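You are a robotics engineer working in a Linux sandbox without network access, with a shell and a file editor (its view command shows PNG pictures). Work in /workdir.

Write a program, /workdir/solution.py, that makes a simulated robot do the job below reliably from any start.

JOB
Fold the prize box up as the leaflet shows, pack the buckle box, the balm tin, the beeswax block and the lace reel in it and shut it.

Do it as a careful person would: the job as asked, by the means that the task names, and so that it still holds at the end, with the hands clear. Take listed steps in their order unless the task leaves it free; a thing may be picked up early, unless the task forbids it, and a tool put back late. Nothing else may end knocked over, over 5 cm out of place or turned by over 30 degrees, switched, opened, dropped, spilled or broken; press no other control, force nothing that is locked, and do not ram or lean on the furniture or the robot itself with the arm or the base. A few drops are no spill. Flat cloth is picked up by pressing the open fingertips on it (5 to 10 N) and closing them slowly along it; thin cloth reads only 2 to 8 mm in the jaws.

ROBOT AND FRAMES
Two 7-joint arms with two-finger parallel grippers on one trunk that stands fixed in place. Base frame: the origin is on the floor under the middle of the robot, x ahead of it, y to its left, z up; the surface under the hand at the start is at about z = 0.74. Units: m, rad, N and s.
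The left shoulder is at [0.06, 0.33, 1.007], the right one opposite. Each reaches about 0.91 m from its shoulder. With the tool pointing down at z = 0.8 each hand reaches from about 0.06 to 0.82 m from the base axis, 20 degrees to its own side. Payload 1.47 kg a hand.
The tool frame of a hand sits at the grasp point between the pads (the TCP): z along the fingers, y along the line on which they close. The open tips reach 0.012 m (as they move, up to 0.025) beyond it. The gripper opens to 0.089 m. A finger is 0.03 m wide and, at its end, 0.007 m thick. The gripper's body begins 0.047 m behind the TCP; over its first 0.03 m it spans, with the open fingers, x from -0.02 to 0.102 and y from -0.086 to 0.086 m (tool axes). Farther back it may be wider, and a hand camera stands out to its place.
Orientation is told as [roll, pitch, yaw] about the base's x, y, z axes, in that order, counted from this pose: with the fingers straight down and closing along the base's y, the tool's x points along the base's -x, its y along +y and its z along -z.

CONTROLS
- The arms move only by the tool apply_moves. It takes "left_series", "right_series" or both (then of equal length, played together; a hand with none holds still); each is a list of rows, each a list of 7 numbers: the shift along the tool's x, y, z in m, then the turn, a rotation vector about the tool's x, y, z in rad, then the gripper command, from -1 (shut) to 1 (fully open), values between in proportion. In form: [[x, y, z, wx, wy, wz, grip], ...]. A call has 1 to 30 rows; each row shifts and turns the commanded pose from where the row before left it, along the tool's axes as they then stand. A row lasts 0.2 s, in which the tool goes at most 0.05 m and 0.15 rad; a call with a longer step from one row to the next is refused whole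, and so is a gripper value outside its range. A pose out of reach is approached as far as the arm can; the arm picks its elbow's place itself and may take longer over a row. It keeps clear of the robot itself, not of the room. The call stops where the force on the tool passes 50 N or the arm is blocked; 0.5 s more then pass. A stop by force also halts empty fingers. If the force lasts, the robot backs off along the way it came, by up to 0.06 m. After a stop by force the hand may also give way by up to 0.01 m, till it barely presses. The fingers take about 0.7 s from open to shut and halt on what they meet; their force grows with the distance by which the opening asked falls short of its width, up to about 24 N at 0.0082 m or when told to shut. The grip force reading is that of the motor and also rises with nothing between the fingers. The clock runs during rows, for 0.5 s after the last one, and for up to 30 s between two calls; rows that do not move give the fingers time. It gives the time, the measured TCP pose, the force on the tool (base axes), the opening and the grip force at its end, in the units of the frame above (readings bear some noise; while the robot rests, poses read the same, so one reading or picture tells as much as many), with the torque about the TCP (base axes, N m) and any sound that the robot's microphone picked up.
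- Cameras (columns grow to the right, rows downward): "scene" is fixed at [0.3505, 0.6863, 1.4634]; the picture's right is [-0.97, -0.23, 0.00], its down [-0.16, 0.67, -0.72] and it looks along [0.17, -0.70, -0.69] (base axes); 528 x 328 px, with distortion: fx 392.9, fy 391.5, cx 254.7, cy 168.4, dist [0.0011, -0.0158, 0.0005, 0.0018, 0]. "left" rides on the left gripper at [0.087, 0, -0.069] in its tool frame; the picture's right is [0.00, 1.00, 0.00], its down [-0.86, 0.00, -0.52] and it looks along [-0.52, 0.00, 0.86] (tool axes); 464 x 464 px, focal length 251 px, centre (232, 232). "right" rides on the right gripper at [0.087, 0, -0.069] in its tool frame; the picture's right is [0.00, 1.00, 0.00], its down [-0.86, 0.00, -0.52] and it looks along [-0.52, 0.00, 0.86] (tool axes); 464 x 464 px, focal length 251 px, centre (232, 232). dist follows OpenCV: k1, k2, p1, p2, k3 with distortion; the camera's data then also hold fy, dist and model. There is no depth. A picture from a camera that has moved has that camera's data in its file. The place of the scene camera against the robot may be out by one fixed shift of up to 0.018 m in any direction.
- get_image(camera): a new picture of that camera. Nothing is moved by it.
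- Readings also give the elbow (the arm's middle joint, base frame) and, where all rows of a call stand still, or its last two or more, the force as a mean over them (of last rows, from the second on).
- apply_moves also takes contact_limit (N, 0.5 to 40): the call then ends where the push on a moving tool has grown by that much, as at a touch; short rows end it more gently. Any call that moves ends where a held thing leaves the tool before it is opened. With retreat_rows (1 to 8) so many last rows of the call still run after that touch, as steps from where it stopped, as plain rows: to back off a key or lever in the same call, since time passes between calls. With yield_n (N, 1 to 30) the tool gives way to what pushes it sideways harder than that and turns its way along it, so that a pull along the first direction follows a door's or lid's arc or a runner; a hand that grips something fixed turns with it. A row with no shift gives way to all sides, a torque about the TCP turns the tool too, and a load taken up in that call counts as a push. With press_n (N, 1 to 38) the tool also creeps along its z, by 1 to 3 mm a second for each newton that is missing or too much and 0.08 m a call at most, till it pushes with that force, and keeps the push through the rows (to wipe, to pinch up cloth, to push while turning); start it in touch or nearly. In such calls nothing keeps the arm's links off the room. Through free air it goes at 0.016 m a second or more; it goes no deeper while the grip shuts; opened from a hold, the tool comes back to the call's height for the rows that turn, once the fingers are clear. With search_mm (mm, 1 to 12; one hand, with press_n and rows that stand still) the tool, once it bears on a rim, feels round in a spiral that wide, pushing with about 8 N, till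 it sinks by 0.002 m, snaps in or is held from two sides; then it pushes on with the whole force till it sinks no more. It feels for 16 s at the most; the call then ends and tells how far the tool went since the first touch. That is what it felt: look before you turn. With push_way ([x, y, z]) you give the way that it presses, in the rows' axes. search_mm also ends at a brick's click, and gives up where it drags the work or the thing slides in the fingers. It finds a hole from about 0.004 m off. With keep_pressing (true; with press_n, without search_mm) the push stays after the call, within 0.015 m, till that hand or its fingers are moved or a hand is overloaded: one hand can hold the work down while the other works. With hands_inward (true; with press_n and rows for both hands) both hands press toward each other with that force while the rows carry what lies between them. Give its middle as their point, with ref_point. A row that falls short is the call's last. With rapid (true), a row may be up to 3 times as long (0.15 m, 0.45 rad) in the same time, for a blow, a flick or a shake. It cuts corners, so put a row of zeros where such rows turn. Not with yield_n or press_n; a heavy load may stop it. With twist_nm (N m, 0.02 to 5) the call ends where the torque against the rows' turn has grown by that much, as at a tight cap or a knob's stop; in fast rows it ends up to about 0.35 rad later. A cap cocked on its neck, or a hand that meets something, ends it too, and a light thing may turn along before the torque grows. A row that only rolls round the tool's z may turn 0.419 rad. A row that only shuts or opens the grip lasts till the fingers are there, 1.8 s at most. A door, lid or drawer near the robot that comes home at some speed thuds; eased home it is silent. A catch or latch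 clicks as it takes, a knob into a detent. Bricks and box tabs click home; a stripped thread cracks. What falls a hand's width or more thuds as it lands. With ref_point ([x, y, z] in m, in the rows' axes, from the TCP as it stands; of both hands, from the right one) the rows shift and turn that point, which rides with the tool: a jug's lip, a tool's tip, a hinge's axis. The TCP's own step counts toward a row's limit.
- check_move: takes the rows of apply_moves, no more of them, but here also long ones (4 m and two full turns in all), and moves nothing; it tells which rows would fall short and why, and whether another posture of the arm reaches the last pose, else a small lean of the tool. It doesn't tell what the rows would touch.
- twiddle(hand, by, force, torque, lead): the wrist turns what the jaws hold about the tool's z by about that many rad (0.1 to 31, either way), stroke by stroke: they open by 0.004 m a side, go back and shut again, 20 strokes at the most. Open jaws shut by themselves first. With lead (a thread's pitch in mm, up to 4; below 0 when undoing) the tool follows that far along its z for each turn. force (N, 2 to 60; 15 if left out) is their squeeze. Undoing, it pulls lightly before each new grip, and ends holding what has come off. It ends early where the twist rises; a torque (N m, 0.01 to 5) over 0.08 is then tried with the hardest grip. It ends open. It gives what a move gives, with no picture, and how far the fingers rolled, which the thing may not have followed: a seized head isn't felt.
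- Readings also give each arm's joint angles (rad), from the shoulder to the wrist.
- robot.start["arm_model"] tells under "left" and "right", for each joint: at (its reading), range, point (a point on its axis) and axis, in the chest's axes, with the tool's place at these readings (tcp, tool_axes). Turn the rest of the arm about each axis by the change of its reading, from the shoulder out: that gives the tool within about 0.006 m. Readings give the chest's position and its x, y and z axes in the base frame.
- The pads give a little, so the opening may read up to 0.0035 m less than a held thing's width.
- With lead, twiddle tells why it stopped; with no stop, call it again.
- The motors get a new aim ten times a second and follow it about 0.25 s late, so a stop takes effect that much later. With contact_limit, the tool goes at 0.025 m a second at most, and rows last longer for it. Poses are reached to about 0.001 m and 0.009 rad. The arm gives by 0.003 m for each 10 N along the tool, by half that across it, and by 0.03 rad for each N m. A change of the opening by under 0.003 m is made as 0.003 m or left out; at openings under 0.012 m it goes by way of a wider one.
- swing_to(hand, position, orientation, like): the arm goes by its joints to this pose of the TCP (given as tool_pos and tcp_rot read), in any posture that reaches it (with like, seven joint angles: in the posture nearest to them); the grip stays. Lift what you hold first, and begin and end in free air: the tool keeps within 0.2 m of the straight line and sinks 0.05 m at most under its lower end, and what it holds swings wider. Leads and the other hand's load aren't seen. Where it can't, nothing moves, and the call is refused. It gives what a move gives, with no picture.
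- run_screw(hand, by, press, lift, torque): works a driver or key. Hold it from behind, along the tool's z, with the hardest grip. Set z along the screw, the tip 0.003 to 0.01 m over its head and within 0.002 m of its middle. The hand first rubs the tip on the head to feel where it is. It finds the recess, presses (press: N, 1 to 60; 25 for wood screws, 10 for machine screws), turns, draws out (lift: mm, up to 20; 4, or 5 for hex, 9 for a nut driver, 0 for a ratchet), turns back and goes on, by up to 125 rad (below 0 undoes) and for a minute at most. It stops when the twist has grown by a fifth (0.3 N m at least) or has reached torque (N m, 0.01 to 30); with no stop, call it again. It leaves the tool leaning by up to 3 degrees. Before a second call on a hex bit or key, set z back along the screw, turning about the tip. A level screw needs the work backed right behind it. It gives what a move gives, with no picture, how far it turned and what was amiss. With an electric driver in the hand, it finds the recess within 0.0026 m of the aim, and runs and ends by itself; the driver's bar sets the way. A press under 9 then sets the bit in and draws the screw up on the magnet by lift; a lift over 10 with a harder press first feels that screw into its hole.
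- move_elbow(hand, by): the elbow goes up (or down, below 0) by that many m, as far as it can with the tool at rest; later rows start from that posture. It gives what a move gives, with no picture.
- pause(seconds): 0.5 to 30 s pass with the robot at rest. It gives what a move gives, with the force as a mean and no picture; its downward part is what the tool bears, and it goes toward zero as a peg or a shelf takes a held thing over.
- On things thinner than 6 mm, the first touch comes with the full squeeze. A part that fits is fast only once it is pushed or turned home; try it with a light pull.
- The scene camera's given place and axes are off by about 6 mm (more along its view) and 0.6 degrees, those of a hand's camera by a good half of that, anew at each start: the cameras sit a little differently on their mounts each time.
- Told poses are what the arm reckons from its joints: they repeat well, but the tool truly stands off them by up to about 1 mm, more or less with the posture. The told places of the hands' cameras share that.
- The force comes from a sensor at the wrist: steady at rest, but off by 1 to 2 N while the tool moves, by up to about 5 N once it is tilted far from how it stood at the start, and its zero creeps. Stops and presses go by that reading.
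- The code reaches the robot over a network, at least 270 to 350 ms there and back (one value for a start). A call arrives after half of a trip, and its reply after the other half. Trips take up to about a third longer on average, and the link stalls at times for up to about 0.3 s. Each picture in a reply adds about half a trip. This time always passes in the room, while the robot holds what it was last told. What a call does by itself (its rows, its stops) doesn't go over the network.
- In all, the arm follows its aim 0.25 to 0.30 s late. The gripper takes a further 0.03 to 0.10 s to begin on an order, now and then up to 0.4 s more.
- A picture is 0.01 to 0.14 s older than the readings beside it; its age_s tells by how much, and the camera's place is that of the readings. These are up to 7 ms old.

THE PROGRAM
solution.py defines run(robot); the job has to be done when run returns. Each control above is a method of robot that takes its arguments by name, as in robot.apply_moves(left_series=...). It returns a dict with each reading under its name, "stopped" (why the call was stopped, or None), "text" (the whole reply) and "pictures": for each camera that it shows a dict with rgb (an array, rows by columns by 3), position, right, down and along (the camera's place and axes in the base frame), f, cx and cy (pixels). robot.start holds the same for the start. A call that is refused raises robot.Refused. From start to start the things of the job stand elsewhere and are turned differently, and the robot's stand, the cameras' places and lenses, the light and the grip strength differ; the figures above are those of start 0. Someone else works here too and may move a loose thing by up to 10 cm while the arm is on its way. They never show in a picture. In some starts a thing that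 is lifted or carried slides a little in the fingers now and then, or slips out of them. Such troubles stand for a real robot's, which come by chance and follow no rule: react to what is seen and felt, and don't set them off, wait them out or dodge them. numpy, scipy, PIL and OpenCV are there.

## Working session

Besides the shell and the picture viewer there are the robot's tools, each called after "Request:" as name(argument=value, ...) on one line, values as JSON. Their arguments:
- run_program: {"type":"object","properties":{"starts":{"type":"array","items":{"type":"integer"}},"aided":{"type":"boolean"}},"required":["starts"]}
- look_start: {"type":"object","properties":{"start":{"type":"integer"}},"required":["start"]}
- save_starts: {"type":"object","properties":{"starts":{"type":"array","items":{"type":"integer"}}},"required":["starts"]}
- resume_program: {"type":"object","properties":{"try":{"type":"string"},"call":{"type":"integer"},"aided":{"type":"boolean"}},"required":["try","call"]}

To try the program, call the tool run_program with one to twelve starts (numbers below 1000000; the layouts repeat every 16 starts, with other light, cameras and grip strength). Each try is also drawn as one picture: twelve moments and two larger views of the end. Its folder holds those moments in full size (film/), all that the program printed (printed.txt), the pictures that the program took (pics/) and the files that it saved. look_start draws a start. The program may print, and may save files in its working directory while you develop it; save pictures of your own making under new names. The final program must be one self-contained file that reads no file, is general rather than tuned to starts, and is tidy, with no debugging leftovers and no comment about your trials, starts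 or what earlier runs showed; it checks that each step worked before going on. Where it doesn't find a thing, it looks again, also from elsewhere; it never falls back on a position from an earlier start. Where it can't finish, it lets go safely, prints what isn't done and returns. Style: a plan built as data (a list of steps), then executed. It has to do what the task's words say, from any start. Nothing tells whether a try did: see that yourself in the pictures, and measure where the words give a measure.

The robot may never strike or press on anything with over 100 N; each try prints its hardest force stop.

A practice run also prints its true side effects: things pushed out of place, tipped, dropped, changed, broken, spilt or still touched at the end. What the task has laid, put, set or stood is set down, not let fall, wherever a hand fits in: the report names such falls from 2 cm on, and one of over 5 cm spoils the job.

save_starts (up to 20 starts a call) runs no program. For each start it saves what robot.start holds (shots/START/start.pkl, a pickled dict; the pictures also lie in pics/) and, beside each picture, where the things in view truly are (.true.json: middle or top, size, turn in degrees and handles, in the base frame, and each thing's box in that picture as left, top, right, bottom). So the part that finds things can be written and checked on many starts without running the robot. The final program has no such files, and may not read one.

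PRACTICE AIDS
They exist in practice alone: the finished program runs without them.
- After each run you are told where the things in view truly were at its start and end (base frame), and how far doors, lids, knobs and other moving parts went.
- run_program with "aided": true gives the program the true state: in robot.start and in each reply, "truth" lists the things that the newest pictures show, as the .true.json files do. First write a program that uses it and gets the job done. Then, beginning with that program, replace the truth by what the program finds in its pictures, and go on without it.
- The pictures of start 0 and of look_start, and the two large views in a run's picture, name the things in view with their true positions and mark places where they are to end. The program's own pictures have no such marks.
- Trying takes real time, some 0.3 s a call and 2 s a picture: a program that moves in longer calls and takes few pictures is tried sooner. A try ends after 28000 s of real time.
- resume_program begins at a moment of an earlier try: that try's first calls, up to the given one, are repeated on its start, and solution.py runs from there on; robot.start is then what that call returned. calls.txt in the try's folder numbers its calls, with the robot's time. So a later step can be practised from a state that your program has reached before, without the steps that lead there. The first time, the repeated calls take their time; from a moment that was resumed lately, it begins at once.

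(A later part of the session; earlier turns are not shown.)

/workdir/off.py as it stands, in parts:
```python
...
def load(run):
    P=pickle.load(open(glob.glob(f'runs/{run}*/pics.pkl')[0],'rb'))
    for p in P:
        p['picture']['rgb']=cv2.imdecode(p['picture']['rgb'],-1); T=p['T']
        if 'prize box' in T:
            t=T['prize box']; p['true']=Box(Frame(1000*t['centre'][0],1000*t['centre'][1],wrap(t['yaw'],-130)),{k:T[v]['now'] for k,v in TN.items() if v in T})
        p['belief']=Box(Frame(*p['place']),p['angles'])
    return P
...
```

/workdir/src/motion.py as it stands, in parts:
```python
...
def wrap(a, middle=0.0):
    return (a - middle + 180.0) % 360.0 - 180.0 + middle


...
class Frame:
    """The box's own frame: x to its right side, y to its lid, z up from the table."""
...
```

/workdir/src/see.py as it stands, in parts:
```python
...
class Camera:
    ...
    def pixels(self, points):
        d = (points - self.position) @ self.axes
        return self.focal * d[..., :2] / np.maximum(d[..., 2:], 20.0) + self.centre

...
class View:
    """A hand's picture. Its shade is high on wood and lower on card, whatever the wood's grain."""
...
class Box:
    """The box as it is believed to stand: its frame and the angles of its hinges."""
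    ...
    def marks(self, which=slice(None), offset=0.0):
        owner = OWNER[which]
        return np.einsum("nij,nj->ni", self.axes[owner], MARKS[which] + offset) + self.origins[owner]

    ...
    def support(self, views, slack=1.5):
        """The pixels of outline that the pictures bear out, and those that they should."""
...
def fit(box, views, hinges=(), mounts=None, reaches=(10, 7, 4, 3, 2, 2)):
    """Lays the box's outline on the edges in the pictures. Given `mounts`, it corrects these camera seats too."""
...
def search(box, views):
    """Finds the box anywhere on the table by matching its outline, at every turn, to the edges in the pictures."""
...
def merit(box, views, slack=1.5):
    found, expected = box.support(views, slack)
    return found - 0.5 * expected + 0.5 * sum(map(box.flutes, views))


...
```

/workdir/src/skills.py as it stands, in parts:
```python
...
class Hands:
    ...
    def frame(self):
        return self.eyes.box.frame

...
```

```bash
cd /workdir && cat src/route.py && cat src/skills.py
```

```text
def placed(places, points):
    """Where points of the box's frame lie on the table, for many places (x, y, yaw) of the box at once."""
    (x, y), c, s = np.transpose(points), cos(places[..., 2:]), sin(places[..., 2:])
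    return np.stack([places[..., :1] + c * x - s * y, places[..., 1:2] + s * x + c * y], -1)


def stretch(hand, wrists):
    return np.linalg.norm(wrists - SHOULDER[hand], axis=-1).max(-1) - REACH


class Station:
    """How the box has to stand for some steps: its yaw, the room around it and where the wrists must get."""

    def __init__(self, yaws, area, wrists, overhang=None, then=None):
        self.yaws, self.wrists, self.overhang, self.then = yaws, wrists, overhang, then
        rim = np.vstack([np.linspace(a, b, 10, endpoint=False) for a, b in zip(area, area[1:] + area[:1])])
        self.area = np.vstack([rim, 0.5 * rim[::5]])

    def wants(self, ground, places):
        """By how many mm each need is missed at these places."""
        low, _, high = self.yaws
        wants = [-ground.room(placed(places, self.area)).min(-1),
                 ground.edge + 20 - placed(places, PANELS["base"][3])[..., 0].min(-1),
                 4 * np.maximum(low - places[..., 2], places[..., 2] - high)]
        for hand, points in self.wrists.items():
            wrists = placed(places, points)
            wants += [stretch(hand, wrists), NEAREST - np.linalg.norm(wrists - SHOULDER[hand], axis=-1).min(-1),
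                      135 - wrists[..., 0].min(-1)]
        if self.overhang:
            wants.append(placed(places, [self.overhang])[..., 0, 0] - ground.edge)
        return np.array(wants)

    def cost(self, ground, places):
        """Low where all needs are met with some to spare, and if possible those of the next station too."""
        cost = (np.maximum(self.wants(ground, places) + 20, 0) ** 2).sum(0) / 20 + 0.4 * abs(places[:, 2] - self.yaws[1])
        return cost + (0.1 * self.then.cost(ground, places) if self.then else 0)

    def goal(self, ground, frame):
        """The best place for the box, or None if it stands well enough."""
        low, _, high = self.yaws
        places = np.stack(np.meshgrid(np.arange(280, 600, 6.0), np.arange(-400, 120, 8.0), range(low, high, 4)), -1)
        places = places.reshape(-1, 3)
        best = places[(self.cost(ground, places) + 0.05 * np.linalg.norm(places[:, :2] - frame.origin[:2], axis=1)).argmin()]
        return None if self.wants(ground, frame.place).max() < max(0, self.wants(ground, best).max() + 8) else best


def route(ground, box, goal):
    """Places on the way to the goal, bowed so that the box keeps clear of things and stays on the table."""
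    start, outline = box.frame.place, box.frame.local(box.marks())[::4, :2]
    s = np.linspace(0, 1, 25)[:, None]
    bows = np.array([(x, y, share * (goal - start)[2]) for x in range(-60, 61, 20) for y in range(-160, 41, 20)
                     for share in (-0.25, 0, 0.25)])
    ways = start + s * (goal - start) + 4 * s * (1 - s) * bows[:, None]
    wants = [20 - ground.room(placed(ways, outline)).min(-1), ground.edge + 90 - ways[..., 0],
             stretch("left", placed(ways, [(0, -73)]))]
    return ways[((np.maximum(wants, 0) ** 2).sum(0).mean(1) + 0.2 * np.linalg.norm(bows, axis=1)).argmin()]


def paced(places):
    """The same way in even steps, one for each row."""
    steps = abs(np.diff(places, axis=0))
    gone = np.hstack([0, np.cumsum(np.hypot(*steps[:, :2].T) + 3.3 * steps[:, 2] + 1e-6)])
    marks = np.linspace(0, gone[-1], int(gone[-1] / 15) + 2)[1:]
    return np.transpose([np.interp(marks, gone, column) for column in places.T])


AT_EDGE = Station((-126, -90, -70), [(-100, -190), (100, -190), (155, 0), (135, 260), (80, 315), (-80, 315), (-135, 260), (-155, 0)],
                  {"left": [(-165, 0), (-60, 128), (-75, 30)], "right": [(165, 0), (0, -213), (34, -205)]}, overhang=(0, -158))
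FRONT_NEAR = Station((-126, -90, -70), [(-165, -140), (0, -190), (165, -140), (165, 140), (135, 260), (80, 315), (-80, 315),
                                        (-135, 260), (-165, 140)],
                     {"left": [(-58, 55), (-60, -105), (-60, 110), (-125, 112)],
                      "right": [(141, -81), (125, -112), (95, -125), (60, -105), (125, 112)]}, then=AT_EDGE)
LID_FAR = Station((-118, -90, -70), [(-110, -100), (110, -100), (180, 190), (140, 320), (-140, 320), (-180, 190)],
                  {"left": [(-114, 205), (-150, 212), (0, -73)], "right": [(114, 205), (150, 212)]})
LID_RIGHT = Station((-200, -180, -156), [(-110, -125), (110, -125), (140, 250), (40, 370), (-40, 370), (-140, 250)],
                    {"left": [(0, -190), (-45, 35), (76, 90)], "right": [(0, 470), (0, -73), (120, 60), (-110, 300)]})


ACROSS = {"left": 450, "right": 90}     # headings at which the jaws close along the box's x
ALONG = {"left": 540, "right": 0}       # and along its y, with the camera away from the other hand
FRONT, BACK = (0, -76.5), (0, 76.5)     # hinges of the base
GRIP = (0, -73.2)                       # middle of the rolled front


def skin(hinge, out, *panels, off=0.0):
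    """Follows (length, fold) pairs from a hinge on the table; gives the point on the outer face and its normal."""
    point, angle = vec(*hinge[:2], 1.5), 0.0
    for length, fold in panels:
        angle += fold
        point = point + length * (cos(angle) * way(out) + sin(angle) * UP)
    normal = sin(angle) * way(out) - cos(angle) * UP
    return point + (1.5 + off) * normal, normal


def around(place, heading, lean, width, opening):
    """Fingers that far open round a thing of that width which lies at the place."""
    return Frame(*place[:2], 0).pose(UP * (place[2] - TABLE + 4 + SIDE * sin(lean)), heading, -lean * way(heading),
                                     grip_for(opening), by=(0, 0, tips_beyond(width)))


class Hands:
    """What the hands can do to the box and the things, wherever the eyes last saw them."""

    def __init__(self, arms, eyes):
        self.arms, self.eyes, self.move, self.bent = arms, eyes, arms.move, {}

    @property
    def frame(self):
        return self.eyes.box.frame

    def angle(self, panel):
        return self.eyes.box.angles[panel]

    def expect(self, angles):
        """Tells the eyes how these panels should now stand, and that they may spring."""
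        self.eyes.box = self.eyes.box.folded(angles)
        self.eyes.loose = list(dict.fromkeys(self.eyes.loose + list(angles)))

    def travel(self, hand, goal, z=None):
        return self.arms.travel(hand, goal, z or max(self.eyes.box.top + 25, 130))

    def press(self, poses, forces, **meanwhile):
        """Sets shut fingers down on the card and has them push with these forces."""
        arms = self.arms
        self.move({**meanwhile, **{hand: self.travel(hand, pose) + at(30, pose.moved(25 * UP)) + at(8, pose.moved(5 * UP))
                                   for hand, pose in poses.items()}})
        wanted = {hand: arms.force(hand)[2] + forces[hand] for hand in poses}
        deeper = {hand: 5 + forces[hand] / 5 for hand in poses}
        for _ in range(6):
            self.move({hand: at(4, arms.pose[hand].moved(-mm * UP)) for hand, mm in deeper.items()})
            lack = {hand: wanted[hand] - arms.force(hand)[2] for hand in poses}
            if all(lack[hand] < 0.15 * forces[hand] for hand in poses):
                break
            deeper = {hand: np.clip(lack[hand] / (2.5 if lack[hand] > 0 else 7), -3, 6) for hand in poses}

    def hold(self, hand, spot, lean, heading, force, **meanwhile):
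        self.press({hand: self.frame.touch((*spot, 3), UP, heading, lean)}, {hand: force}, **meanwhile)

    def drag(self, places):
        """Slides the open blank along under a finger tip of each hand, as far apart as they can reach."""
        places = places[abs(places[:, 2] - places[0, 2]) < 72]
        middle, stands = Frame(*places[len(places) // 2]), {}
        spots = {"left": [(-80, -66), (-30, -20), (-30, 30)], "right": [(76, 258), (60, 210), (50, 160)]}
        for hand in HANDS:
            for spot, lean in product(spots[hand], range(8, 26, 2)):
                heading = outward(hand, middle.point((*spot, 0))) - middle.yaw
                stands[hand] = (*spot, 3), UP, heading, -lean * way(heading)
                if stretch(hand, placed(places, [spot - WRIST * sin(lean) * way(heading)[:2]])).max() < 0:
                    break
        self.press({hand: self.frame.touch(*stand) for hand, stand in stands.items()}, {"left": 6, "right": 16})
        sunk = {hand: self.arms.pose[hand].tip - self.frame.touch(*stand).tip for hand, stand in stands.items()}
        self.move({hand: at(1e3, *[Frame(*place).touch(*stand).moved(sunk[hand]) for place in paced(places)])
                   for hand, stand in stands.items()})
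        self.eyes.box = Box(Frame(*places[-1]), self.eyes.box.angles)
        self.move({hand: at(4, self.arms.pose[hand].at_height(12)) for hand in HANDS})

    def pinch(self, hand, spot, heading, **meanwhile):
        """Takes the box by the standing wall at that spot."""
        pose = self.frame.pose((*spot, 18), heading, grip=grip_for(36))
        self.move({hand: self.travel(hand, pose) + at(20, pose), **meanwhile})
        self.move({hand: at(5, pose.but(grip=grip_for(18)), *[pose.but(grip=-1)] * 3)})
        if not 0.5 < self.arms.width(hand) < 14:
            raise Trouble("the wall is not between the fingers")

    def unpinch(self, hand):
        pose = self.arms.pose[hand].but(grip=grip_for(36))
        self.move({hand: at(5, pose, pose, pose) + at(25, pose.at_height(75))})

    def slide(self, places):
        """Slides the box along by its front wall or its left side, or drags it while neither of them stands."""
        if self.angle("inner wall") == 90:
            spot, heading = GRIP, ALONG["left"]
        elif self.angle("left side") > 70:
            spot, heading = (-91.5, 0), ACROSS["left"]
        else:
            return self.drag(places)
        self.pinch("left", spot, heading, right=self.travel("right", Pose((330, -480, TABLE + 200), 45)))
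        self.move({"left": at(1e3, *[Frame(*place).pose((*spot, 18.5), heading) for place in paced(places)])}, laden=True)
        self.eyes.box = Box(Frame(*places[-1]), self.eyes.box.angles)
        self.unpinch("left")

    def catch(self, hand, pad, edge, out, push, holder, lying):
        """Feels with the outer pad for the edge of a panel while the other hand holds the box.

        Gives how far out of its place the edge was felt, and how far beyond it the pad is now aimed."""
        arms, u, other = self.arms, way(out), OTHER[hand]
        start = pad(edge + 8 * u)
        self.hold(other, *holder, **{hand: self.travel(hand, start) + at(30, start.moved(25 * UP))})
        arms.tare(hand)
        width = (start.grip + 1) * 44.35
        held, outwards = arms.pose[other].moved(arms.force(other) * (1, 1, 0) / 2.6), self.frame.axes @ u
        self.move({hand: at(8, start.moved(7 * UP)) + at(3, start), other: at(2, held)})
        edge, aim, felt = edge + UP * max(0, arms.force(hand)[2] - 4) / 3.3, -2.0, 0.0
        for tries in range(6 if lying else 2):
            self.move({hand: at(3, *[pad(edge + 8 * u)] * (tries == 0), pad(edge + aim * u)),
                       other: at(2, held.moved(0.25 * max(felt, 0) * outwards))})
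            felt = arms.force(hand) @ outwards
            if felt > push * (0.9 - 0.05 * tries):
                bite = (arms.measured(hand).tip - arms.pose[hand].tip) @ outwards + (arms.width(hand) - width) / 2
                self.felt(aim + bite, bite)
                return aim + bite, bite
            aim -= np.clip(0.6 * (push - felt), 1, 5)
        if lying:
            raise Trouble("no edge was felt")
        return 0.0, 5.0

    def felt(self, *a):
        pass

    def fold(self, panel, hand, heading, hinge, length, push, holder, top, seconds):
        """Turns a lying panel up with the open fingers, then bends it over to `top` so that it stays standing."""
        frame, out, hinge = self.frame, PANELS[panel][2], vec(*hinge, 0)

        def pad(p, width=50, lean=4.5):
            return frame.pad(p, heading, out, width, lean)

        def under(angle, r, width=50):
            return pad(skin(hinge, out, (r, angle))[0], width, np.interp(angle, [30, 72, 110], [4.5, 18, 24]))

        def arc(end):
            return at(5, *[under(a, length - np.interp(a, [50, 72], [bite, 4])) for a in np.linspace(5, end, 9)])

        if self.angle(panel) < 58:
            edge = hinge + length * way(out) - UP
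            shift, bite = self.catch(hand, pad, edge, out, push, holder, self.angle(panel) < 10)
            hinge, edge, r = hinge + shift * way(out), edge + shift * way(out), length - 12
            for _ in range(3):      # a first lift by friction leaves the edge high enough to get under it
                self.move({hand: arc(50) + at(8, under(36, length + 5), pad(edge + 6 * way(out) + 6 * UP))
                           + at(3, pad(edge + 3 * way(out)), pad(edge - bite * way(out)))})
                self.move({hand: arc(72)})
                if np.linalg.norm(self.arms.force(hand)) > 1.6:
                    break
                bite += 1.5
            else:
                raise Trouble("the " + panel + " slips off the finger")
            self.move({hand: at(5, under(78, r))})
            self.move({hand: at(8, *[under(a, r, np.interp(a, [80, 120], [50, 26])) for a in (85, 95, 105, 115)])
                       + at(10, under(100, r + 6, 26), under(85, length + 3, 26), under(80, length + 15, 26))})
            self.move({hand: at(10, self.arms.pose[hand].but(grip=-1))})
        else:
            beside = pad(hinge + (length + 8) * way(out)).but(grip=-1)
            self.hold(OTHER[hand], *holder, **{hand: self.travel(hand, beside)})
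        self.crease(hand, heading, hinge, out, length - 10, top, seconds)

    def crease(self, hand, heading, hinge, out, r, top, seconds):
        """Bends a panel over with the shut fingers till their reading shows that it is at `top`, and keeps it there."""
        frame, angles = self.frame, np.arange(60, 180, 0.25)

        def behind(angle, off=0):
            return frame.touch(*skin(hinge, out, (r, angle), off=off), heading,
                               way(out) * np.interp(angle, [90, 160], [22, 8]))

        def reached():
            pose = self.arms.measured(hand)
            nose = frame.local(pose.tip + NOSE @ pose.axes.T) - hinge - 1.5 * UP
            return np.interp(-1.2, [min(nose @ (sin(a) * way(out) - cos(a) * UP)) for a in angles], angles)

        aim = top + 4
        self.move({hand: self.travel(hand, behind(38, 6), 62) + at(20, behind(38, 6))})
        self.move({hand: at(10, *map(behind, np.linspace(50, top - 12, 8))) + at(3, behind(aim))})
        for _ in range(5):
            self.arms.pause(2)
            short = top - reached()
            self.felt(aim, top - short)
            if short < 1.5:
                break
            aim += min(4, 0.7 * short)
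< truncated lines 270-304 >
... 60)]) + at(30, behind(end, 60).at_height(75))})
            self.eyes.box = self.eyes.box.folded({ear: 83})

    def square(self):
        """Nudges both sides upright, since their ears drag on the card."""
        def beside(hand, angle, off=0):
            return self.frame.touch(*skin((91.5 * SIGN[hand], 0), OUT[hand], (40, angle), off=off), ALONG[hand],
                                    14 * way(OUT[hand]))

        self.move({h: self.travel(h, beside(h, 60, 8)) + at(25, beside(h, 60, 8)) for h in HANDS})
        self.move({h: at(6, beside(h, 75), *[beside(h, 90)] * 3) for h in HANDS})
        self.move({h: at(10, beside(h, 70, 4)) + at(25, beside(h, 70, 4).at_height(80)) for h in HANDS})

    def lift_front(self, holder):
        """Takes the front by its edge, which overhangs the table, stands it up and starts the fold at its top."""
        frame = self.frame

        def pad(p, width=56):
            return frame.pad(p, 180, 270, width, 13)

        shift, _ = self.catch("right", pad, vec(0, -178, -3), 270, 9, holder, self.angle("front wall") < 6)
        hinge = (0, -76 - shift)

        def outer(wall, top, inner, r):
            return skin(hinge, 270, (49, wall), (6.7, top), (r, inner))[0]

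        self.move({"right": at(6, *[pad(outer(wall, bend, bend, 46) - 3 * vec(0, -cos(wall), 1 + sin(wall)))
                                    for wall, bend in ((3, 3), (8, 7), (14, 10), (25, 11), (40, 11), (55, 11))])})
        self.move({"right": at(8, pad(outer(68, 6, 5, 36)), pad(outer(82, 6, 5, 36), 50))})
        self.move({"right": at(6, *[pad(outer(*k, 36), 40) for k in ((90, 8, 7), (92, 20, 10), (92, 35, 9), (92, 50, 8))])})
        self.arms.pause(1)
        if np.linalg.norm(self.arms.force("right")) < 2:
            raise Trouble("the front slips off the finger")
        self.move({"right": at(12, *[pad(outer(*k), 40) for k in ((80, 35, 3, 38), (60, 25, 2, 42), (52, 22, 2, 60))])})
        self.move({"right": at(10, self.arms.pose["right"].but(grip=-1))})
        self.expect({"front wall": 52, "wall top": 25})
        return hinge

    def lock_front(self):
        """Rolls the front over the ears and down inside, and pushes it home till its tabs click into the base."""
        arms, frame, back = self.arms, self.frame, self.frame.axes[:, 1]
        holder = (22, 48), 27 * way(135), 495, 34
        self.square()
        if self.angle("front wall") < 30:
            hinge = self.lift_front(holder)
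        else:
            hinge = FRONT
            self.hold("left", *holder)

        def on(wall, top, inner, r=35, off=0):
            lean = np.interp(wall + top + inner, [100, 180, 220], [16, 4, -2])
            return frame.touch(*skin((33, hinge[1]), 270, (49, wall), (6.7, top), (r, inner), off=off), 270, lean * way(270))

        first, held = on(46, 15, 0, off=6), arms.pose["left"]
        self.move({"right": self.travel("right", first, 125) + at(20, first)})
        self.move({"right": at(5, *[on(*k) for k in ((65, 28, 3), (85, 36, 6), (90, 50, 8), (90, 80, 10), (90, 90, 35),
                                                     (90, 90, 55, 42), (90, 90, 66, 44))])})
        with suppress(Trouble):         # the jolt with which the wall snaps through may end a call
            for i in range(16):
                push, (_, y, z) = arms.force("right") @ back, frame.local(arms.measured("right").tip)
                if push > 36 or y < hinge[1] + 23 or "click" in arms.reply["text"]:
                    break
                rise = 0.7 * np.clip(5 + 0.45 * i - z, -3, 3) - 0.3
                self.move({"right": at(3, arms.pose["right"].moved(-3 * back + rise * UP)),
                           "left": at(3, held.moved(0.35 * max(0, push - 3) * back))})
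        self.move({"right": at(2, arms.pose["right"].at_height(-3)), "left": at(1, arms.pose["left"])})
        self.move({"right": at(3, arms.measured("right").at_height(-1).moved(-4 * back)), "left": at(1, held)})
        seat = frame.touch((-68, frame.local(arms.measured("right").tip)[1] - 19.5, 53), UP, ALONG["left"], (-28, 0, 0))
        self.move({"left": self.travel("left", seat.moved(100 * back), 85) + at(30, seat.at_height(85), seat.moved(14 * UP))
                   + at(4, seat.moved(-3 * UP))})
        for _ in range(6):
            if arms.force("left")[2] < 28:
                self.move({"left": at(3, arms.pose["left"].moved(-3 * UP))})
        self.move({"left": at(8, seat.at_height(85)), "right": at(2, arms.measured("right").moved(8 * back + 3 * UP))})
        self.eyes.box, self.eyes.loose = self.eyes.box.folded(LOCKED), []

    def behind_lid(self, wall, lid, off=0, r=120):
        """Shut fingers against the outside of the lid: a wedge under its end while it is low, else on its face."""
        lean = (0, np.interp(wall + lid, [50, 100, 170], [38, 25, 12]), 0)
        if wall + lid < 52:
            return self.frame.pose(skin(BACK, 90, (49.5, wall), (144.5, lid))[0] + (0, off, 0), 180, lean,
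                                   by=(0, -13, -23))
        return self.frame.touch(*skin(BACK, 90, (49.5, wall), (r, lid), off=off), 180, lean)

    def raise_back(self):
        """Stands the tray on its back wall, which bends that upright, and sets it down again."""
        def tipped(angle):
            point, _ = skin(BACK, 270, (149.7, angle), off=-18.5)
            return self.frame.pose(point - min(2, angle / 5) * UP, 180, (0, angle, 0))

        self.pinch("right", GRIP, 180, left=self.travel("left", self.eyes.aside("left")))
        self.move({"right": at(15, *map(tipped, (5, 10, 20, 30, 45, 60, 75, 90)))}, laden=True)
        self.arms.pause(2)
        self.move({"right": at(25, *map(tipped, (75, 60, 45, 30, 20, 10))) + at(8, tipped(4), tipped(0))}, laden=True)
        self.expect({"back wall": 34})
        self.unpinch("right")

    def lay_back(self):
        """Presses the lid down again, so that its wings and flap can be folded on the table."""
        def inside(wall, off=0):
            point, normal = skin(BACK, 90, (159.5, wall), off=-3 - off)
            return self.frame.touch(point, -normal, 180, (0, -10, 0))

        self.pinch("left", GRIP, ALONG["left"], right=self.travel("right", inside(60, 5), 235))
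        self.move({"right": at(25, inside(60, 5)) + at(15, *map(inside, (50, 40, 30, 20, 10, 4))) + at(3, inside(0, -1))})
        self.arms.pause(8)
        self.move({"right": at(20, inside(0, 140))})
        self.expect({"back wall": 6})
        self.unpinch("left")

    def raise_wing(self, hand):
        s, panel = SIGN[hand], hand + " wing"
        self.fold(panel, hand, ACROSS[hand], (87 * s, 212), 39, 17, ((-20 * s, 205), (-22 * s, 0, 0), ALONG[OTHER[hand]], 34),
                  self.further(panel, 94, 155), 6)
        self.expect({panel: 93})

    def raise_flap(self):
        self.fold("flap", "right", 180, (0, 269), 40, 17, ((0, 190), (0, -24, 0), ALONG["left"], 34),
                  self.further("flap", 70, 125), 2)
        self.expect({"flap": 70})

    def finger_room(self, thing, places, heading, opening):
        """The room that is left round the fingers when they stand that far open at these places."""
        fingers = places[..., None, :] + [side * (opening / 2 + 5) * way(heading + 90) + along * way(heading)
                                          for side in (-1, 1) for along in (-10, 0, 10)]
        return np.minimum(self.eyes.from_walls(fingers), self.eyes.from_others(fingers, thing)).min(-1) - 6

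    def grasp(self, thing, seen):
        """The best way to take the thing: the hand's heading and lean, the width that it grips and its opening."""
        out, ways = outward("left", seen.place), []
        for angle, lean, spare in product(range(0, 360, 15 if thing.round else 90), range(0, 28, 2), (24, 16, 8)):
            heading, across = wrap(seen.yaw + 90 + angle, out), not thing.round and angle % 180 > 0
            width, wrist = thing.size[int(across)], seen.place - WRIST * sin(lean) * way(heading)
            opening = min(88, width + spare)
            if abs(heading - 360) < 115 and abs(heading - out) < 150 and stretch("left", wrist[None, :2]) < 0:
                cramped = max(0, 3 - self.finger_room(thing, seen.place, heading, opening))
                ways.append((lean + 12 * across + 5 * cramped - 0.5 * spare + 0.02 * abs(heading - 400),
                             heading, lean, width, opening))
        if not ways:
            raise Trouble("the " + thing.name + " is out of reach")
        return min(ways)[1:]

    def pick(self, thing):
        """Takes the thing between the left fingers; gives their lean and its width."""
        arms, eyes = self.arms, self.eyes
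        for height in (80, 150, 150):
            above = eyes.seek(thing)
            heading, lean, width, _ = self.grasp(thing, eyes.things[thing])
            self.move({"left": self.travel("left", around(eyes.things[thing].place, heading, lean, width, 88), height)})
            seen = eyes.pinpoint(thing, (above, eyes.view("left")))
            self.felt(*(seen.miss, seen.place[2] - TABLE, *self.grasp(thing, seen)) if seen else (99,))
            if seen:
                break
        else:
            raise Trouble("the " + thing.name + " is not where it was seen")
        heading, lean, width, opening = self.grasp(thing, seen)
        pose = around(seen.place, heading, lean, width, opening)
        self.move({"left": self.travel("left", pose, 80) + at(15, pose.moved(30 * UP))})
        if not self.move({"left": at(5, pose)}, contact_limit=6) and arms.pose["left"].tip[2] > pose.tip[2] + 6:
            raise Trouble("the fingers met something on their way down")
        now = thing.find(eyes.view("left"), lambda place: seen.place[2] - TABLE)
        self.felt(*(now.miss, *(now.place - seen.place) @ pose.axes) if now else (99,))
        if now and np.linalg.norm(now.place - seen.place) > 12:
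            raise Trouble("the " + thing.name + " has been moved")
        pose = arms.pose["left"].but(grip=grip_for(width - 10))
        self.move({"left": at(5, pose.but(grip=grip_for(width + 5)), pose, pose, pose)})
        if eyes.in_tray(seen.place):
            eyes.things[thing] = None
        if abs(arms.width("left") - width) > 5:
            raise Trouble("the " + thing.name + " is not between the fingers")
        return lean, width

    def free_spot(self, thing, heading, opening):
        """The thing's spot in the tray, shifted a little if it or the fingers lack room there."""
        shifts = np.array(list(product(range(-8, 9), range(-8, 9), [0])))
        spots = self.frame.point(shifts + (*thing.spot, 3))
        body = spots[:, None] + thing.body(self.frame.yaw)
        room = np.min([self.eyes.from_walls(body).min(1) - 7, self.eyes.from_others(body, thing).min(1),
                       self.finger_room(thing, spots, heading, opening)], 0)
        return spots[(np.minimum(room, 4) - 0.1 * np.linalg.norm(shifts, axis=1)).argmax()]

    def pack(self, thing):
        """Carries the thing to its spot, lowers it till it bears and lets it go."""
        lean, width = self.pick(thing)
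        heading = self.frame.yaw + (540 if width < thing.size[0] else 450 if lean else 630)
        pose = around(self.free_spot(thing, heading, width + 7), heading, lean, width, width - 10)
        self.move({"left": self.travel("left", pose, 80) + at(15, pose.moved(30 * UP))}, laden=True)
        for _ in range(2):
            if self.arms.measured("left").tip[2] > pose.tip[2] + 5:
                self.move({"left": at(4, pose.moved(-8 * UP))}, laden=True, contact_limit=3)
        pose = self.arms.pose["left"].but(grip=grip_for(width + 7))
        self.move({"left": at(3, pose, pose, pose) + at(20, pose.at_height(90))})

    def shut(self):
        """The right hand brings the lid over; the left steadies the box and tucks the flap in behind the front wall."""
        arms, frame = self.arms, self.frame

        def front(z, off=0, y=-78):
            return frame.touch((0, y - off, z), vec(0, -1, 0), 630, (0, -25, 0))

        def flap(lid, fold, r=31, off=0):
            return frame.touch(*skin(BACK, 90, (49.5, 90), (143, lid), (r, fold), off=off), 630, (0, -25, 0))

        def lid(wall, fold):
            return self.behind_lid(wall, fold, r=np.interp(fold, [10, 50], [120, 75]))

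        first = self.behind_lid(min(30, self.angle("back wall") - 3), 2, 20)
        self.move({"right": self.travel("right", first, 215) + at(25, first),
                   "left": self.travel("left", front(40, 8), 90) + at(25, front(40, 8)) + at(4, front(40, 0.5))})
        self.move({"right": at(12, *[lid(*k) for k in ((32, 2), (45, 4), (60, 6), (75, 8), (88, 8), (91, 15), (92, 22),
                                                       (92, 30), (92, 38), (92, 46), (91, 54), (90, 62))])})
        ready = flap(62, 55, 31, 6)
        self.move({"left": at(12, front(40, 32), front(40, 32).at_height(ready.tip[2] - TABLE + 3), ready)})
        for tucks in (((62, 65), (62, 78)), ((62, 90), (63, 100)), ((66, 104, 29), (70, 104, 25))):
            self.move({"left": at(4, *[flap(*k) for k in tucks]), "right": at(3, lid(90, tucks[-1][0]))})
        self.move({"right": at(2, lid(90, 78)), "left": at(3, front(67, 0, -64))})
        self.move({"left": at(6, front(67, 14), front(46, 14), front(46, 0.5))})
        self.move({"right": at(2, lid(90, 84), lid(90, 88), lid(90, 91.5))})
        arms.pause(6)
        self.move({"right": at(4, arms.pose["right"].moved(20 * UP)), "left": at(6, front(46, 15))})
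        self.eyes.box = self.eyes.box.folded({"front wall": 90, "wall top": 90})
        self.expect({"back wall": 88, "lid": 91})

    def let_go(self):
        """Opens the fingers a little where they hold something, and draws both hands back along their tools."""
        arms = self.arms
        if arms.width("left") > 25 and arms.pose["left"].grip < grip_for(arms.width("left") - 4):
            self.move({"left": at(5, arms.pose["left"].at_height(0))}, laden=True, contact_limit=3)
        poses = {hand: arms.measured(hand) for hand in HANDS}
        for hand, pose in poses.items():
            if pose.grip < grip_for(arms.width(hand) - 1):
                poses[hand] = pose.but(grip=min(1.0, grip_for(arms.width(hand) + 16)))
        self.move({hand: at(3, pose, pose, pose) + at(10, pose.moved(-pose.axes[:, 2] * max(0, TABLE + 90 - pose.tip[2])))
                   for hand, pose in poses.items()})

    def withdraw(self):
        """Lets go and takes the hands to their own sides, one at a time, as far as each can."""
        with suppress(Trouble, self.arms.robot.Refused):
            self.let_go()
        for hand in ("left", "right", "left"):
            goal = self.eyes.aside(hand).but(grip=self.arms.pose[hand].grip)
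            with suppress(Trouble, self.arms.robot.Refused):
                self.move({hand: self.travel(hand, goal)})
            with suppress(self.arms.robot.Refused):
                self.arms.unwind(hand, goal)
```

```bash
cd /workdir && cat src/dev.py mk.sh sub.py; ls runs | tail -15; ls runs/059_start54; head -60 runs/059_start54/moves.txt; cat runs/059_start54/printed.txt | head -40
```

```text
import pickle, zlib, base64, inspect, time
np.set_printoptions(suppress=True,linewidth=200,precision=1)
SH={'right side':'RS','left side':'LS','right front ear':'RFE','left front ear':'LFE','right back ear':'RBE','left back ear':'LBE','front wall':'FW','wall top':'WT','inner wall':'IW','back wall':'BW','lid':'LID','flap':'FL','right wing':'RW','left wing':'LW'}
TN={k:'prize box '+{'flap':'lid flap','right wing':'right lid wing','left wing':'left lid wing'}.get(k,k) for k in SH}
DBG={'job':None,'T':{},'ang':{},'looks':[],'step':'','pics':[],'n':0,'log':open('moves.txt','w')}
KEEP=True; JOINTS=False; GUIDE=False; RESUME=None; UNTIL=99
def _truth(reply):
    for t in reply.get('truth') or []: DBG['T'][t['name']]=t
def _true_box():
    T=DBG['T']
    if 'prize box' not in T: return None
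    t=T['prize box']; return Box(Frame(1000*t['centre'][0],1000*t['centre'][1],wrap(t['yaw'],-130)),{k:T[v]['now'] for k,v in TN.items() if v in T})
def _state():
    b=_true_box(); o=''
    if b is None: return o
    F=DBG['job'].eyes.box.frame; c=F.local(b.frame.origin); o+=f" box({c[0]:.0f},{c[1]:.0f}) {wrap(b.frame.yaw-F.yaw):.0f}/{DBG['T']['prize box'].get('tilt')}"
    for k,v in SH.items():
        if abs(b.angles[k]-DBG['ang'].get(k,0))>=1.5: o+=f" {v}={b.angles[k]:.0f}"; DBG['ang'][k]=b.angles[k]
    return o
def _log(o): DBG['log'].write(o+'\n'); DBG['log'].flush()
def _note(self,part):
    DBG.setdefault('poses',[]).extend((DBG['step'],h,DBG['job'].eyes.box.frame.place,p.tip,p.axes,p.heading) for h in part if part[h] for p in part[h])
    _truth(self.reply); F=DBG['job'].eyes.box.frame
    fr=[f for f in inspect.stack(0)[1:6] if f.function not in('move','_pause')][0]
    o=f"{DBG['n']} {fr.function} t={self.reply['clock']}"
    for h in HANDS:
        f=self.force(h)@F.axes; m=self.measured(h); c=self.pose[h]
        if h in part:
            t=F.local(m.tip); o+=f" {h[0].upper()}({t[0]:.0f},{t[1]:.0f},{t[2]:.0f}) e{np.linalg.norm(m.tip-c.tip):.0f}"
            if JOINTS or abs(self.reply[h+'_joint angles'][0])>2.2: o+=' q'+','.join(f'{v:.0f}' for v in np.degrees(self.reply[h+'_joint angles']))
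            if c.grip>-1 or self.width(h)>1: o+=f" w{self.width(h):.0f}"
        if np.linalg.norm(f)>1.4: o+=f" {h[0]}F({f[0]:.0f},{f[1]:.0f},{f[2]:.0f})"
    notes=' | '.join(l for l in self.reply['text'].split('\n') if not l.startswith(('left_','right_','clock','chest','left joints','right joints','stops so far','force stops so far')))
    notes=notes.replace("the force on the tool changed by as much as was asked; the commanded pose now lies on the row's line, as far along as the tool got",'touch')
    _log(o+_state()+' '+notes[:260])
    if notes and not notes.endswith('touch') and 'click' not in notes: print('   !',fr.function,self.reply['clock'],notes[:200])
Arms.note=_note
_p0=Arms.pause
def _pause(self,seconds): _p0(self,seconds); self.note({})
Arms.pause=_pause
Hands.felt=lambda self,*a:_log('    felt '+' '.join(f'{v:.1f}' if v is not None else 'None' for v in a))
class _Robot:
    def __init__(self,r): self.r=r; self.start=r.start; self.Refused=r.Refused
    def __getattr__(self,k):
        def call(**a):
            out=getattr(self.r,k)(**a); DBG['n']+=1; _truth(out)
            if k=='get_image':
                p=dict(out['pictures'][a['camera']]); p['rgb']=cv2.imencode('.png',p['rgb'])[1]
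                e=DBG['job'].eyes
                DBG['pics'].append(dict(hand=a['camera'],picture=p,mount=e.mounts.get(a['camera']),step=DBG['step'],n=DBG['n'],T=dict(DBG['T']),place=e.box.frame.place,angles=dict(e.box.angles),loose=list(e.loose),by=[f.function for f in inspect.stack(0)[1:6]]))
            return out
        return call
def _looked(self,box,views):
    t=_true_box(); s=box.support(views,2); o=f"  look {DBG['n']} t={self.arms.reply['clock']:.0f} {box.frame.place.round()} s={s[0]/max(s[1],1):.2f}/{s[1]:.0f}"
    locked=t is not None and t.angles['inner wall']>80 and box.angles['inner wall']==90
    keys=[k for k in SH if not(locked and k in LOCKED)]
    if t is not None:
        c=t.frame.local(box.frame.origin); o+=f" err({c[0]:.1f},{c[1]:.1f},{box.frame.yaw-t.frame.yaw:.1f})"
    for k in keys:
        if (t is not None and abs(t.angles[k]-box.angles[k])>6) or abs(box.angles[k]-DBG.setdefault('shown',{}).get(k,0))>3:
            o+=f" {SH[k]}={box.angles[k]:.0f}"+(f"/{t.angles[k]:.0f}" if t is not None else ''); DBG['shown'][k]=box.angles[k]
    bad=t is not None and (np.hypot(*c[:2])>6 or abs(box.frame.yaw-t.frame.yaw)>2 or any(abs(t.angles[k]-box.angles[k])>(10 if k in self.loose and 'ear' not in k and k!='flap' else 40) for k in keys))
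    if GUIDE and bad:
        box.__init__(t.frame,{**t.angles,**(LOCKED if locked else {})}); o+=' GUIDED'
    if bad and views: print(o)
    _log(o)
Eyes.looked=_looked
def _save(job,i):
    e=job.eyes
    S=dict(i=i,pose={h:(p.tip,p.heading,p.lean,p.grip) for h,p in job.arms.pose.items()},zero=job.arms.zero,mounts=e.mounts,place=e.box.frame.place,angles=e.box.angles,loose=e.loose,bent=dict(job.hands.bent),clicks=job.arms.clicks,cal=job.calibrated,n=DBG['n'],
           things={t.name:tuple(s) if s else None for t,s in e.things.items()},ground=e.ground and (e.ground.edge,e.ground.map.clip(-120,120).astype(np.int8)))
    open('states.txt','a').write(f"{i} {DBG['n']} "+base64.b64encode(zlib.compress(pickle.dumps(S))).decode()+'\n')
def _load(job):
    S=pickle.loads(zlib.decompress(base64.b64decode(RESUME))); e=job.eyes
    job.arms.pose={h:Pose(*p) for h,p in S['pose'].items()} if KEEP else job.arms.pose; job.arms.zero=S['zero']; e.mounts=S['mounts']; e.box=Box(Frame(*S["place"]),{**S["angles"],**(LOCKED if S["angles"]["inner wall"]==90 else {})}); e.loose=S['loose']; job.hands.bent=S['bent']; job.arms.clicks=S.get('clicks',0); job.calibrated=S['cal']; DBG['n']=S['n']
    e.things={t:S['things'][t.name] and Sighting(*S['things'][t.name]) for t in THINGS}
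    e.ground=Ground.__new__(Ground); e.ground.edge,e.ground.map=S['ground'][0],S['ground'][1].astype(float)
    return S['i']
_i0=Job.__init__; _do0=Job.do; _run0=run
def _init(self,robot):
    _i0(self,robot); DBG['job']=self; DBG['first']=_load(self) if RESUME else 0
def _do(self,step):
    i=[s is step for s in PLAN].index(True)
    if i<DBG['first']: return True
    _save(self,i)
    if i>UNTIL: raise StopIteration
    DBG['step']=step.name; o=f"[{i}] {step.name} (call {DBG['n']})"; _log(o+''.join(' q'+','.join(f'{v:.0f}' for v in np.degrees(self.arms.reply[h+'_joint angles'])) for h in HANDS))
    return _do0(self,step)
Job.__init__=_init; Job.do=_do
def run(robot):
    _truth(robot.start)
    try: _run0(_Robot(robot))
    except StopIteration: pass
    finally: pickle.dump(DBG['pics'],open('pics.pkl','wb')); pickle.dump(DBG.get('poses'),open('poses.pkl','wb'))
#!/bin/bash
# mk.sh [options-line] [run step]
cat src/motion.py src/see.py src/route.py src/skills.py src/job.py src/dev.py > solution.py
echo "$1" >> solution.py
if [ -n "$2" ]; then R=$(ls -d runs/$2*); L=$(grep "^$3 " $(find $R -name states.txt) | tail -1); echo "RESUME='$(echo $L | cut -d' ' -f3)'" >> solution.py; echo "$R call $(echo $L | cut -d' ' -f2)"; fi
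python -c "compile(open('solution.py').read(),'s','exec')"
def sub(f,a,b,n=1):
    f='src/'+f+'.py'; s=open(f).read(); assert s.count(a)>=1,(f,a); assert n==0 or s.count(a)==n,(f,a,s.count(a)); open(f,'w').write(s.replace(a,b))
def between(f,a,b,new):
    f='src/'+f+'.py'; s=open(f).read(); i=s.index(a); j=s.index(b,i) if b else len(s); open(f,'w').write(s[:i]+new+s[j:])
058_start20
058_start21
058_start29
058_start30
058_start38
059_start23
059_start24
059_start26
059_start27
059_start31
059_start32
059_start35
059_start41
059_start44
059_start54
calls.txt
film
film.png
moves.txt
pics
pics.pkl
poses.pkl
printed.txt
solution.py
states.txt
[0] fold up the left side (call 0) q29,-2,3,113,0,69,-148 q61,-34,-46,122,-24,84,-157
1 go t=2.2 L(330,209,320) e1 R(330,-260,320) e0 box(367,-328) -153/0 
4 go t=6.2 L(580,209,320) e1 R(581,-261,320) e1 box(367,-328) -153/0 
5 unwind t=8.3 R(580,-260,320) e0 box(367,-328) -153/0 
8 press t=17.4 L(39,-158,204) e238 lF(-0,16,1) R(122,-224,212) e450 rF(0,-17,-1) box(-5,-854) -153/0 right hand out of reach, approached as far as the arm can: row 14 (row 14: the arm is stretched; short by 0.037 m and 0.052 rad)
9 let_go t=19.2 L(39,-158,204) e0 lF(1,17,1) R(123,-223,212) e1 rF(-0,-18,-1) box(-5,-854) -153/0 
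10 withdraw t=21.5 L(9,-138,198) e34 lF(-1,-1,-1) rF(2,-1,-0) box(-5,-854) -153/0 stopped in row 8 (left hand): the force on the tool passed its limit at 63 N (the readings are from after the stop) (hand on the other arm); the commanded pose is now the measured one
11 withdraw t=23.6 lF(-33,-32,-6) R(17,-309,195) e17 rF(33,32,5) box(-5,-854) -153/0 
12 withdraw t=24.9 L(5,-148,196) e43 lF(-3,-8,0) rF(5,6,3) box(-5,-854) -153/0 stopped in row 3 (left hand): the force on the tool passed its limit at 66 N (the readings are from after the stop) (hand on the other arm); the commanded pose is now the measured one
13 go t=26.5 L(-0,-167,206) e135 R(11,-343,206) e374 box(-5,-854) -153/0 stopped in row 4 (left hand): the force on the tool passed its limit at 61 N (the readings are from after the stop) (hand on the other arm); the commanded pose is now the measured one
14 let_go t=28.3 L(-1,-167,206) e1 lF(0,-1,-0) R(10,-341,206) e2 box(-5,-854) -153/0 
15 withdraw t=30.2 L(-3,-160,203) e55 rF(1,-0,-1) box(-5,-854) -153/0 stopped in row 6 (left hand): the force on the tool passed its limit at 58 N (the readings are from after the stop) (hand on the other arm); the commanded pose is now the measured one
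16 withdraw t=31.7 lF(-8,5,0) R(7,-313,200) e7 rF(8,-6,-1) box(-5,-854) -153/0 
17 withdraw t=33.6 L(-6,-150,199) e45 lF(-3,-6,-1) rF(5,7,1) box(-5,-854) -153/0 stopped in row 6 (left hand): the force on the tool passed its limit at 65 N (the readings are from after the stop) (hand on the other arm); the commanded pose is now the measured one
18 go t=35.2 L(-8,-189,220) e223 lF(-0,-7,3) R(-2,-378,216) e491 box(-5,-854) -153/0 stopped in row 4 (left hand): the force on the tool passed its limit at 75 N (the readings are from after the stop) (hand on the other arm); the commanded pose is now the measured one
19 let_go t=36.9 L(-9,-182,212) e11 R(2,-353,215) e25 box(-5,-854) -153/0 
20 withdraw t=38.7 L(-10,-170,205) e65 rF(1,-0,-2) box(-5,-854) -153/0 stopped in row 5 (left hand): the force on the tool passed its limit at 70 N (the readings are from after the stop) (hand on the other arm); the commanded pose is now the measured one
21 withdraw t=40.3 lF(-4,15,2) R(7,-315,200) e8 rF(3,-16,-2) box(-5,-854) -153/0 
22 withdraw t=42.2 L(-12,-151,195) e47 lF(-1,1,-1) rF(0,0,-3) box(-5,-854) -153/0 stopped in row 6 (left hand): the force on the tool passed its limit at 65 N (the readings are from after the stop) (hand on the other arm); the commanded pose is now the measured one
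23 go t=43.9 L(-13,-178,211) e178 R(2,-350,218) e450 box(-5,-854) -153/0 stopped in row 4 (left hand): the force on the tool passed its limit at 61 N (the readings are from after the stop) (hand on the other arm); the commanded pose is now the measured one
24 let_go t=45.6 L(-13,-178,211) e1 lF(1,-1,-0) R(1,-348,216) e2 box(-5,-854) -153/0 
25 withdraw t=47.3 L(-11,-168,210) e64 lF(-1,-8,1) rF(3,6,3) box(-5,-854) -153/0 stopped in row 5 (left hand): the force on the tool passed its limit at 75 N (the readings are from after the stop) (hand on the other arm); the commanded pose is now the measured one
26 withdraw t=48.8 lF(-5,12,-4) R(5,-315,196) e8 rF(5,-14,3) box(-5,-854) -153/0 
27 withdraw t=50.8 L(-13,-151,194) e47 lF(1,-1,-1) rF(2,0,4) box(-5,-854) -153/0 stopped in row 6 (left hand): the force on the tool passed its limit at 68 N (the readings are from after the stop) (hand on the other arm); the commanded pose is now the measured one
28 go t=52.4 L(-16,-170,206) e130 R(1,-347,212) e368 rF(1,-1,-0) box(-5,-854) -153/0 stopped in row 4 (left hand): the force on the tool passed its limit at 61 N (the readings are from after the stop) (hand on the other arm); the commanded pose is now the measured one
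29 let_go t=54.2 L(-16,-170,207) e1 R(0,-344,212) e3 box(-5,-854) -153/0 
30 withdraw t=56.0 L(-14,-162,204) e59 lF(-1,-1,-1) rF(3,1,0) box(-5,-854) -153/0 stopped in row 5 (left hand): the force on the tool passed its limit at 75 N (the readings are from after the stop) (hand on the other arm); the commanded pose is now the measured one
31 withdraw t=57.6 lF(-5,4,-2) R(3,-311,196) e5 rF(5,-5,1) box(-5,-854) -153/0 
32 withdraw t=59.5 L(-15,-149,193) e47 lF(-0,0,-2) rF(1,0,-2) box(-5,-854) -153/0 stopped in row 6 (left hand): the force on the tool passed its limit at 64 N (the readings are from after the stop) (hand on the other arm); the commanded pose is now the measured one
33 go t=61.0 L(-16,-181,209) e235 R(2,-353,212) e516 box(-5,-854) -153/0 stopped in row 4 (left hand): the force on the tool passed its limit at 62 N (the readings are from after the stop) (hand on the other arm); the commanded pose is now the measured one
34 let_go t=62.7 L(-16,-181,209) e0 R(1,-351,212) e2 box(-5,-854) -153/0 
35 withdraw t=64.5 L(-14,-170,205) e66 lF(-0,1,-1) rF(-1,0,-3) box(-5,-854) -153/0 stopped in row 5 (left hand): the force on the tool passed its limit at 70 N (the readings are from after the stop) (hand on the other arm); the commanded pose is now the measured one
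36 withdraw t=66.2 lF(-4,11,2) R(6,-314,201) e7 rF(4,-13,-2) box(-5,-854) -153/0 
37 withdraw t=68.0 L(-12,-153,199) e49 lF(0,-1,-2) rF(1,-1,3) box(-5,-854) -153/0 stopped in row 5 (right hand): the force on the tool passed its limit at 71 N (the readings are from after the stop) (hand on the other arm); the commanded pose is now the measured one
   ! press 17.4 right hand out of reach, approached as far as the arm can: row 14 (row 14: the arm is stretched; short by 0.037 m and 0.052 rad)
fold up the left side: the right hand did not reach its place
   ! withdraw 21.5 stopped in row 8 (left hand): the force on the tool passed its limit at 63 N (the readings are from after the stop) (hand on the other arm); the commanded pose is now the measured one
   ! withdraw 24.9 stopped in row 3 (left hand): the force on the tool passed its limit at 66 N (the readings are from after the stop) (hand on the other arm); the commanded pose is now the measured one
   ! go 26.5 stopped in row 4 (left hand): the force on the tool passed its limit at 61 N (the readings are from after the stop) (hand on the other arm); the commanded pose is now the measured one
fold up the left side: stopped in row 4 (left hand): the force on the tool passed its limit at 61 N (the readings are from after the stop) (hand on the other arm); the commanded pose is now the measured one
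   ! withdraw 30.2 stopped in row 6 (left hand): the force on the tool passed its limit at 58 N (the readings are from after the stop) (hand on the other arm); the commanded pose is now the measured one
   ! withdraw 33.6 stopped in row 6 (left hand): the force on the tool passed its limit at 65 N (the readings are from after the stop) (hand on the other arm); the commanded pose is now the measured one
   ! go 35.2 stopped in row 4 (left hand): the force on the tool passed its limit at 75 N (the readings are from after the stop) (hand on the other arm); the commanded pose is now the measured one
fold up the left side: stopped in row 4 (left hand): the force on the tool passed its limit at 75 N (the readings are from after the stop) (hand on the other arm); the commanded pose is now the measured one
   ! withdraw 38.7 stopped in row 5 (left hand): the force on the tool passed its limit at 70 N (the readings are from after the stop) (hand on the other arm); the commanded pose is now the measured one
   ! withdraw 42.2 stopped in row 6 (left hand): the force on the tool passed its limit at 65 N (the readings are from after the stop) (hand on the other arm); the commanded pose is now the measured one
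   ! go 43.9 stopped in row 4 (left hand): the force on the tool passed its limit at 61 N (the readings are from after the stop) (hand on the other arm); the commanded pose is now the measured one
fold up the left side: stopped in row 4 (left hand): the force on the tool passed its limit at 61 N (the readings are from after the stop) (hand on the other arm); the commanded pose is now the measured one
   ! withdraw 47.3 stopped in row 5 (left hand): the force on the tool passed its limit at 75 N (the readings are from after the stop) (hand on the other arm); the commanded pose is now the measured one
   ! withdraw 50.8 stopped in row 6 (left hand): the force on the tool passed its limit at 68 N (the readings are from after the stop) (hand on the other arm); the commanded pose is now the measured one
   ! go 52.4 stopped in row 4 (left hand): the force on the tool passed its limit at 61 N (the readings are from after the stop) (hand on the other arm); the commanded pose is now the measured one
fold up the left side: stopped in row 4 (left hand): the force on the tool passed its limit at 61 N (the readings are from after the stop) (hand on the other arm); the commanded pose is now the measured one
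   ! withdraw 56.0 stopped in row 5 (left hand): the force on the tool passed its limit at 75 N (the readings are from after the stop) (hand on the other arm); the commanded pose is now the measured one
   ! withdraw 59.5 stopped in row 6 (left hand): the force on the tool passed its limit at 64 N (the readings are from after the stop) (hand on the other arm); the commanded pose is now the measured one
   ! go 61.0 stopped in row 4 (left hand): the force on the tool passed its limit at 62 N (the readings are from after the stop) (hand on the other arm); the commanded pose is now the measured one
fold up the left side: stopped in row 4 (left hand): the force on the tool passed its limit at 62 N (the readings are from after the stop) (hand on the other arm); the commanded pose is now the measured one
   ! withdraw 64.5 stopped in row 5 (left hand): the force on the tool passed its limit at 70 N (the readings are from after the stop) (hand on the other arm); the commanded pose is now the measured one
   ! withdraw 68.0 stopped in row 5 (right hand): the force on the tool passed its limit at 71 N (the readings are from after the stop) (hand on the other arm); the commanded pose is now the measured one
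Not done: fold up the left side; fold up the right side; turn in the left ears; turn in the right ears; roll the front over and lock its tabs; raise the back wall; lay the lid back; fold up the right wing; fold up the left wing; fold up the flap; raise the lid; pack the buckle box; pack the balm tin; pack the beeswax block; pack the lace reel; shut the lid
```

```bash
cd /workdir && cat t6.py | head -40; cat > t20.py <<'EOF'
import sys,pickle,numpy as np,cv2
src=''.join(open('src/'+f+'.py').read() for f in ('motion','see','route'))
exec(src)
R=sys.argv[1]
P=pickle.load(open(f'runs/{R}/pics.pkl','rb'))
ims=[]
views=[]
for p in P[:4]:
    pic=dict(p['picture']); pic['rgb']=cv2.imdecode(pic['rgb'],1); ims.append(pic['rgb'].copy()); views.append(View(p['hand'],pic,np.zeros(6)))
t=P[3]['T']['prize box']; true=Box(Frame(1000*t['centre'][0],1000*t['centre'][1],wrap(t['yaw'],-130)))
b=search(Box(Frame(0,0,0)),views)
print('true',true.frame.place,true.support(views,4),merit(true,views,3),merit(fit(true,views),views,3),fit(true,views).frame.place)
print('found',b.frame.place,b.support(views,4),merit(b,views,3))
for im,v in zip(ims,views):
    for box,c in ((true,(0,255,0)),(b,(255,0,0))):
        for q in v.camera.pixels(box.marks()):
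            if abs(q).max()<2000: cv2.circle(im,tuple(int(x) for x in q),1,c,-1)
cv2.imwrite('v/m.png',np.vstack([np.hstack(ims[:2]),np.hstack(ims[2:])])[...,::-1])
EOF
python t20.py 059_start54
```

```text
exec(open('off.py').read())
names=[s.name for s in PLAN]
for run in sys.argv[1:]:
  for d in sorted(glob.glob(f'runs/{run}*')):
    P=load(d[5:]); print(d)
    for p in P:
        if 'look' not in p['by'][:3] or 'true' not in p: continue
        v=[view(p)]; t=p['true']; step=PLAN[names.index(p['step'])]
        states=step.states if 'bring' not in p['by'] else ()
        if p['belief'].angles['inner wall']==90: p['belief']=p['belief'].folded(LOCKED); t=t.folded(LOCKED)
        b=locate(p['belief'],v,states,p['loose']); s=b.support(v,2); c=t.frame.local(b.frame.origin)
        o=f"  {p['n']:3d} {p['step'][:22]:22s} s={s[0]/max(s[1],1):.2f}/{s[1]:.0f} err({c[0]:.1f},{c[1]:.1f},{b.frame.yaw-t.frame.yaw:.1f})"
        for k in SH:
            if abs(t.angles[k]-b.angles[k])>4 and k not in('wall top','inner wall'): o+=f" {SH[k]}={b.angles[k]:.0f}/{t.angles[k]:.0f}"
        print(o)
true [ 367. -328. -153.] (np.float64(498.23668058133535), np.float64(1130.6278307795783)) -108.38782435553003 -63.66705218964387 [ 367.98394185 -326.56891845 -152.45532803]
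found [ 3.72732966e+02  5.25696271e+02 -6.59489907e-02] (np.float64(242.19709359005074), np.float64(243.28061848586162)) 119.09415245618013
```

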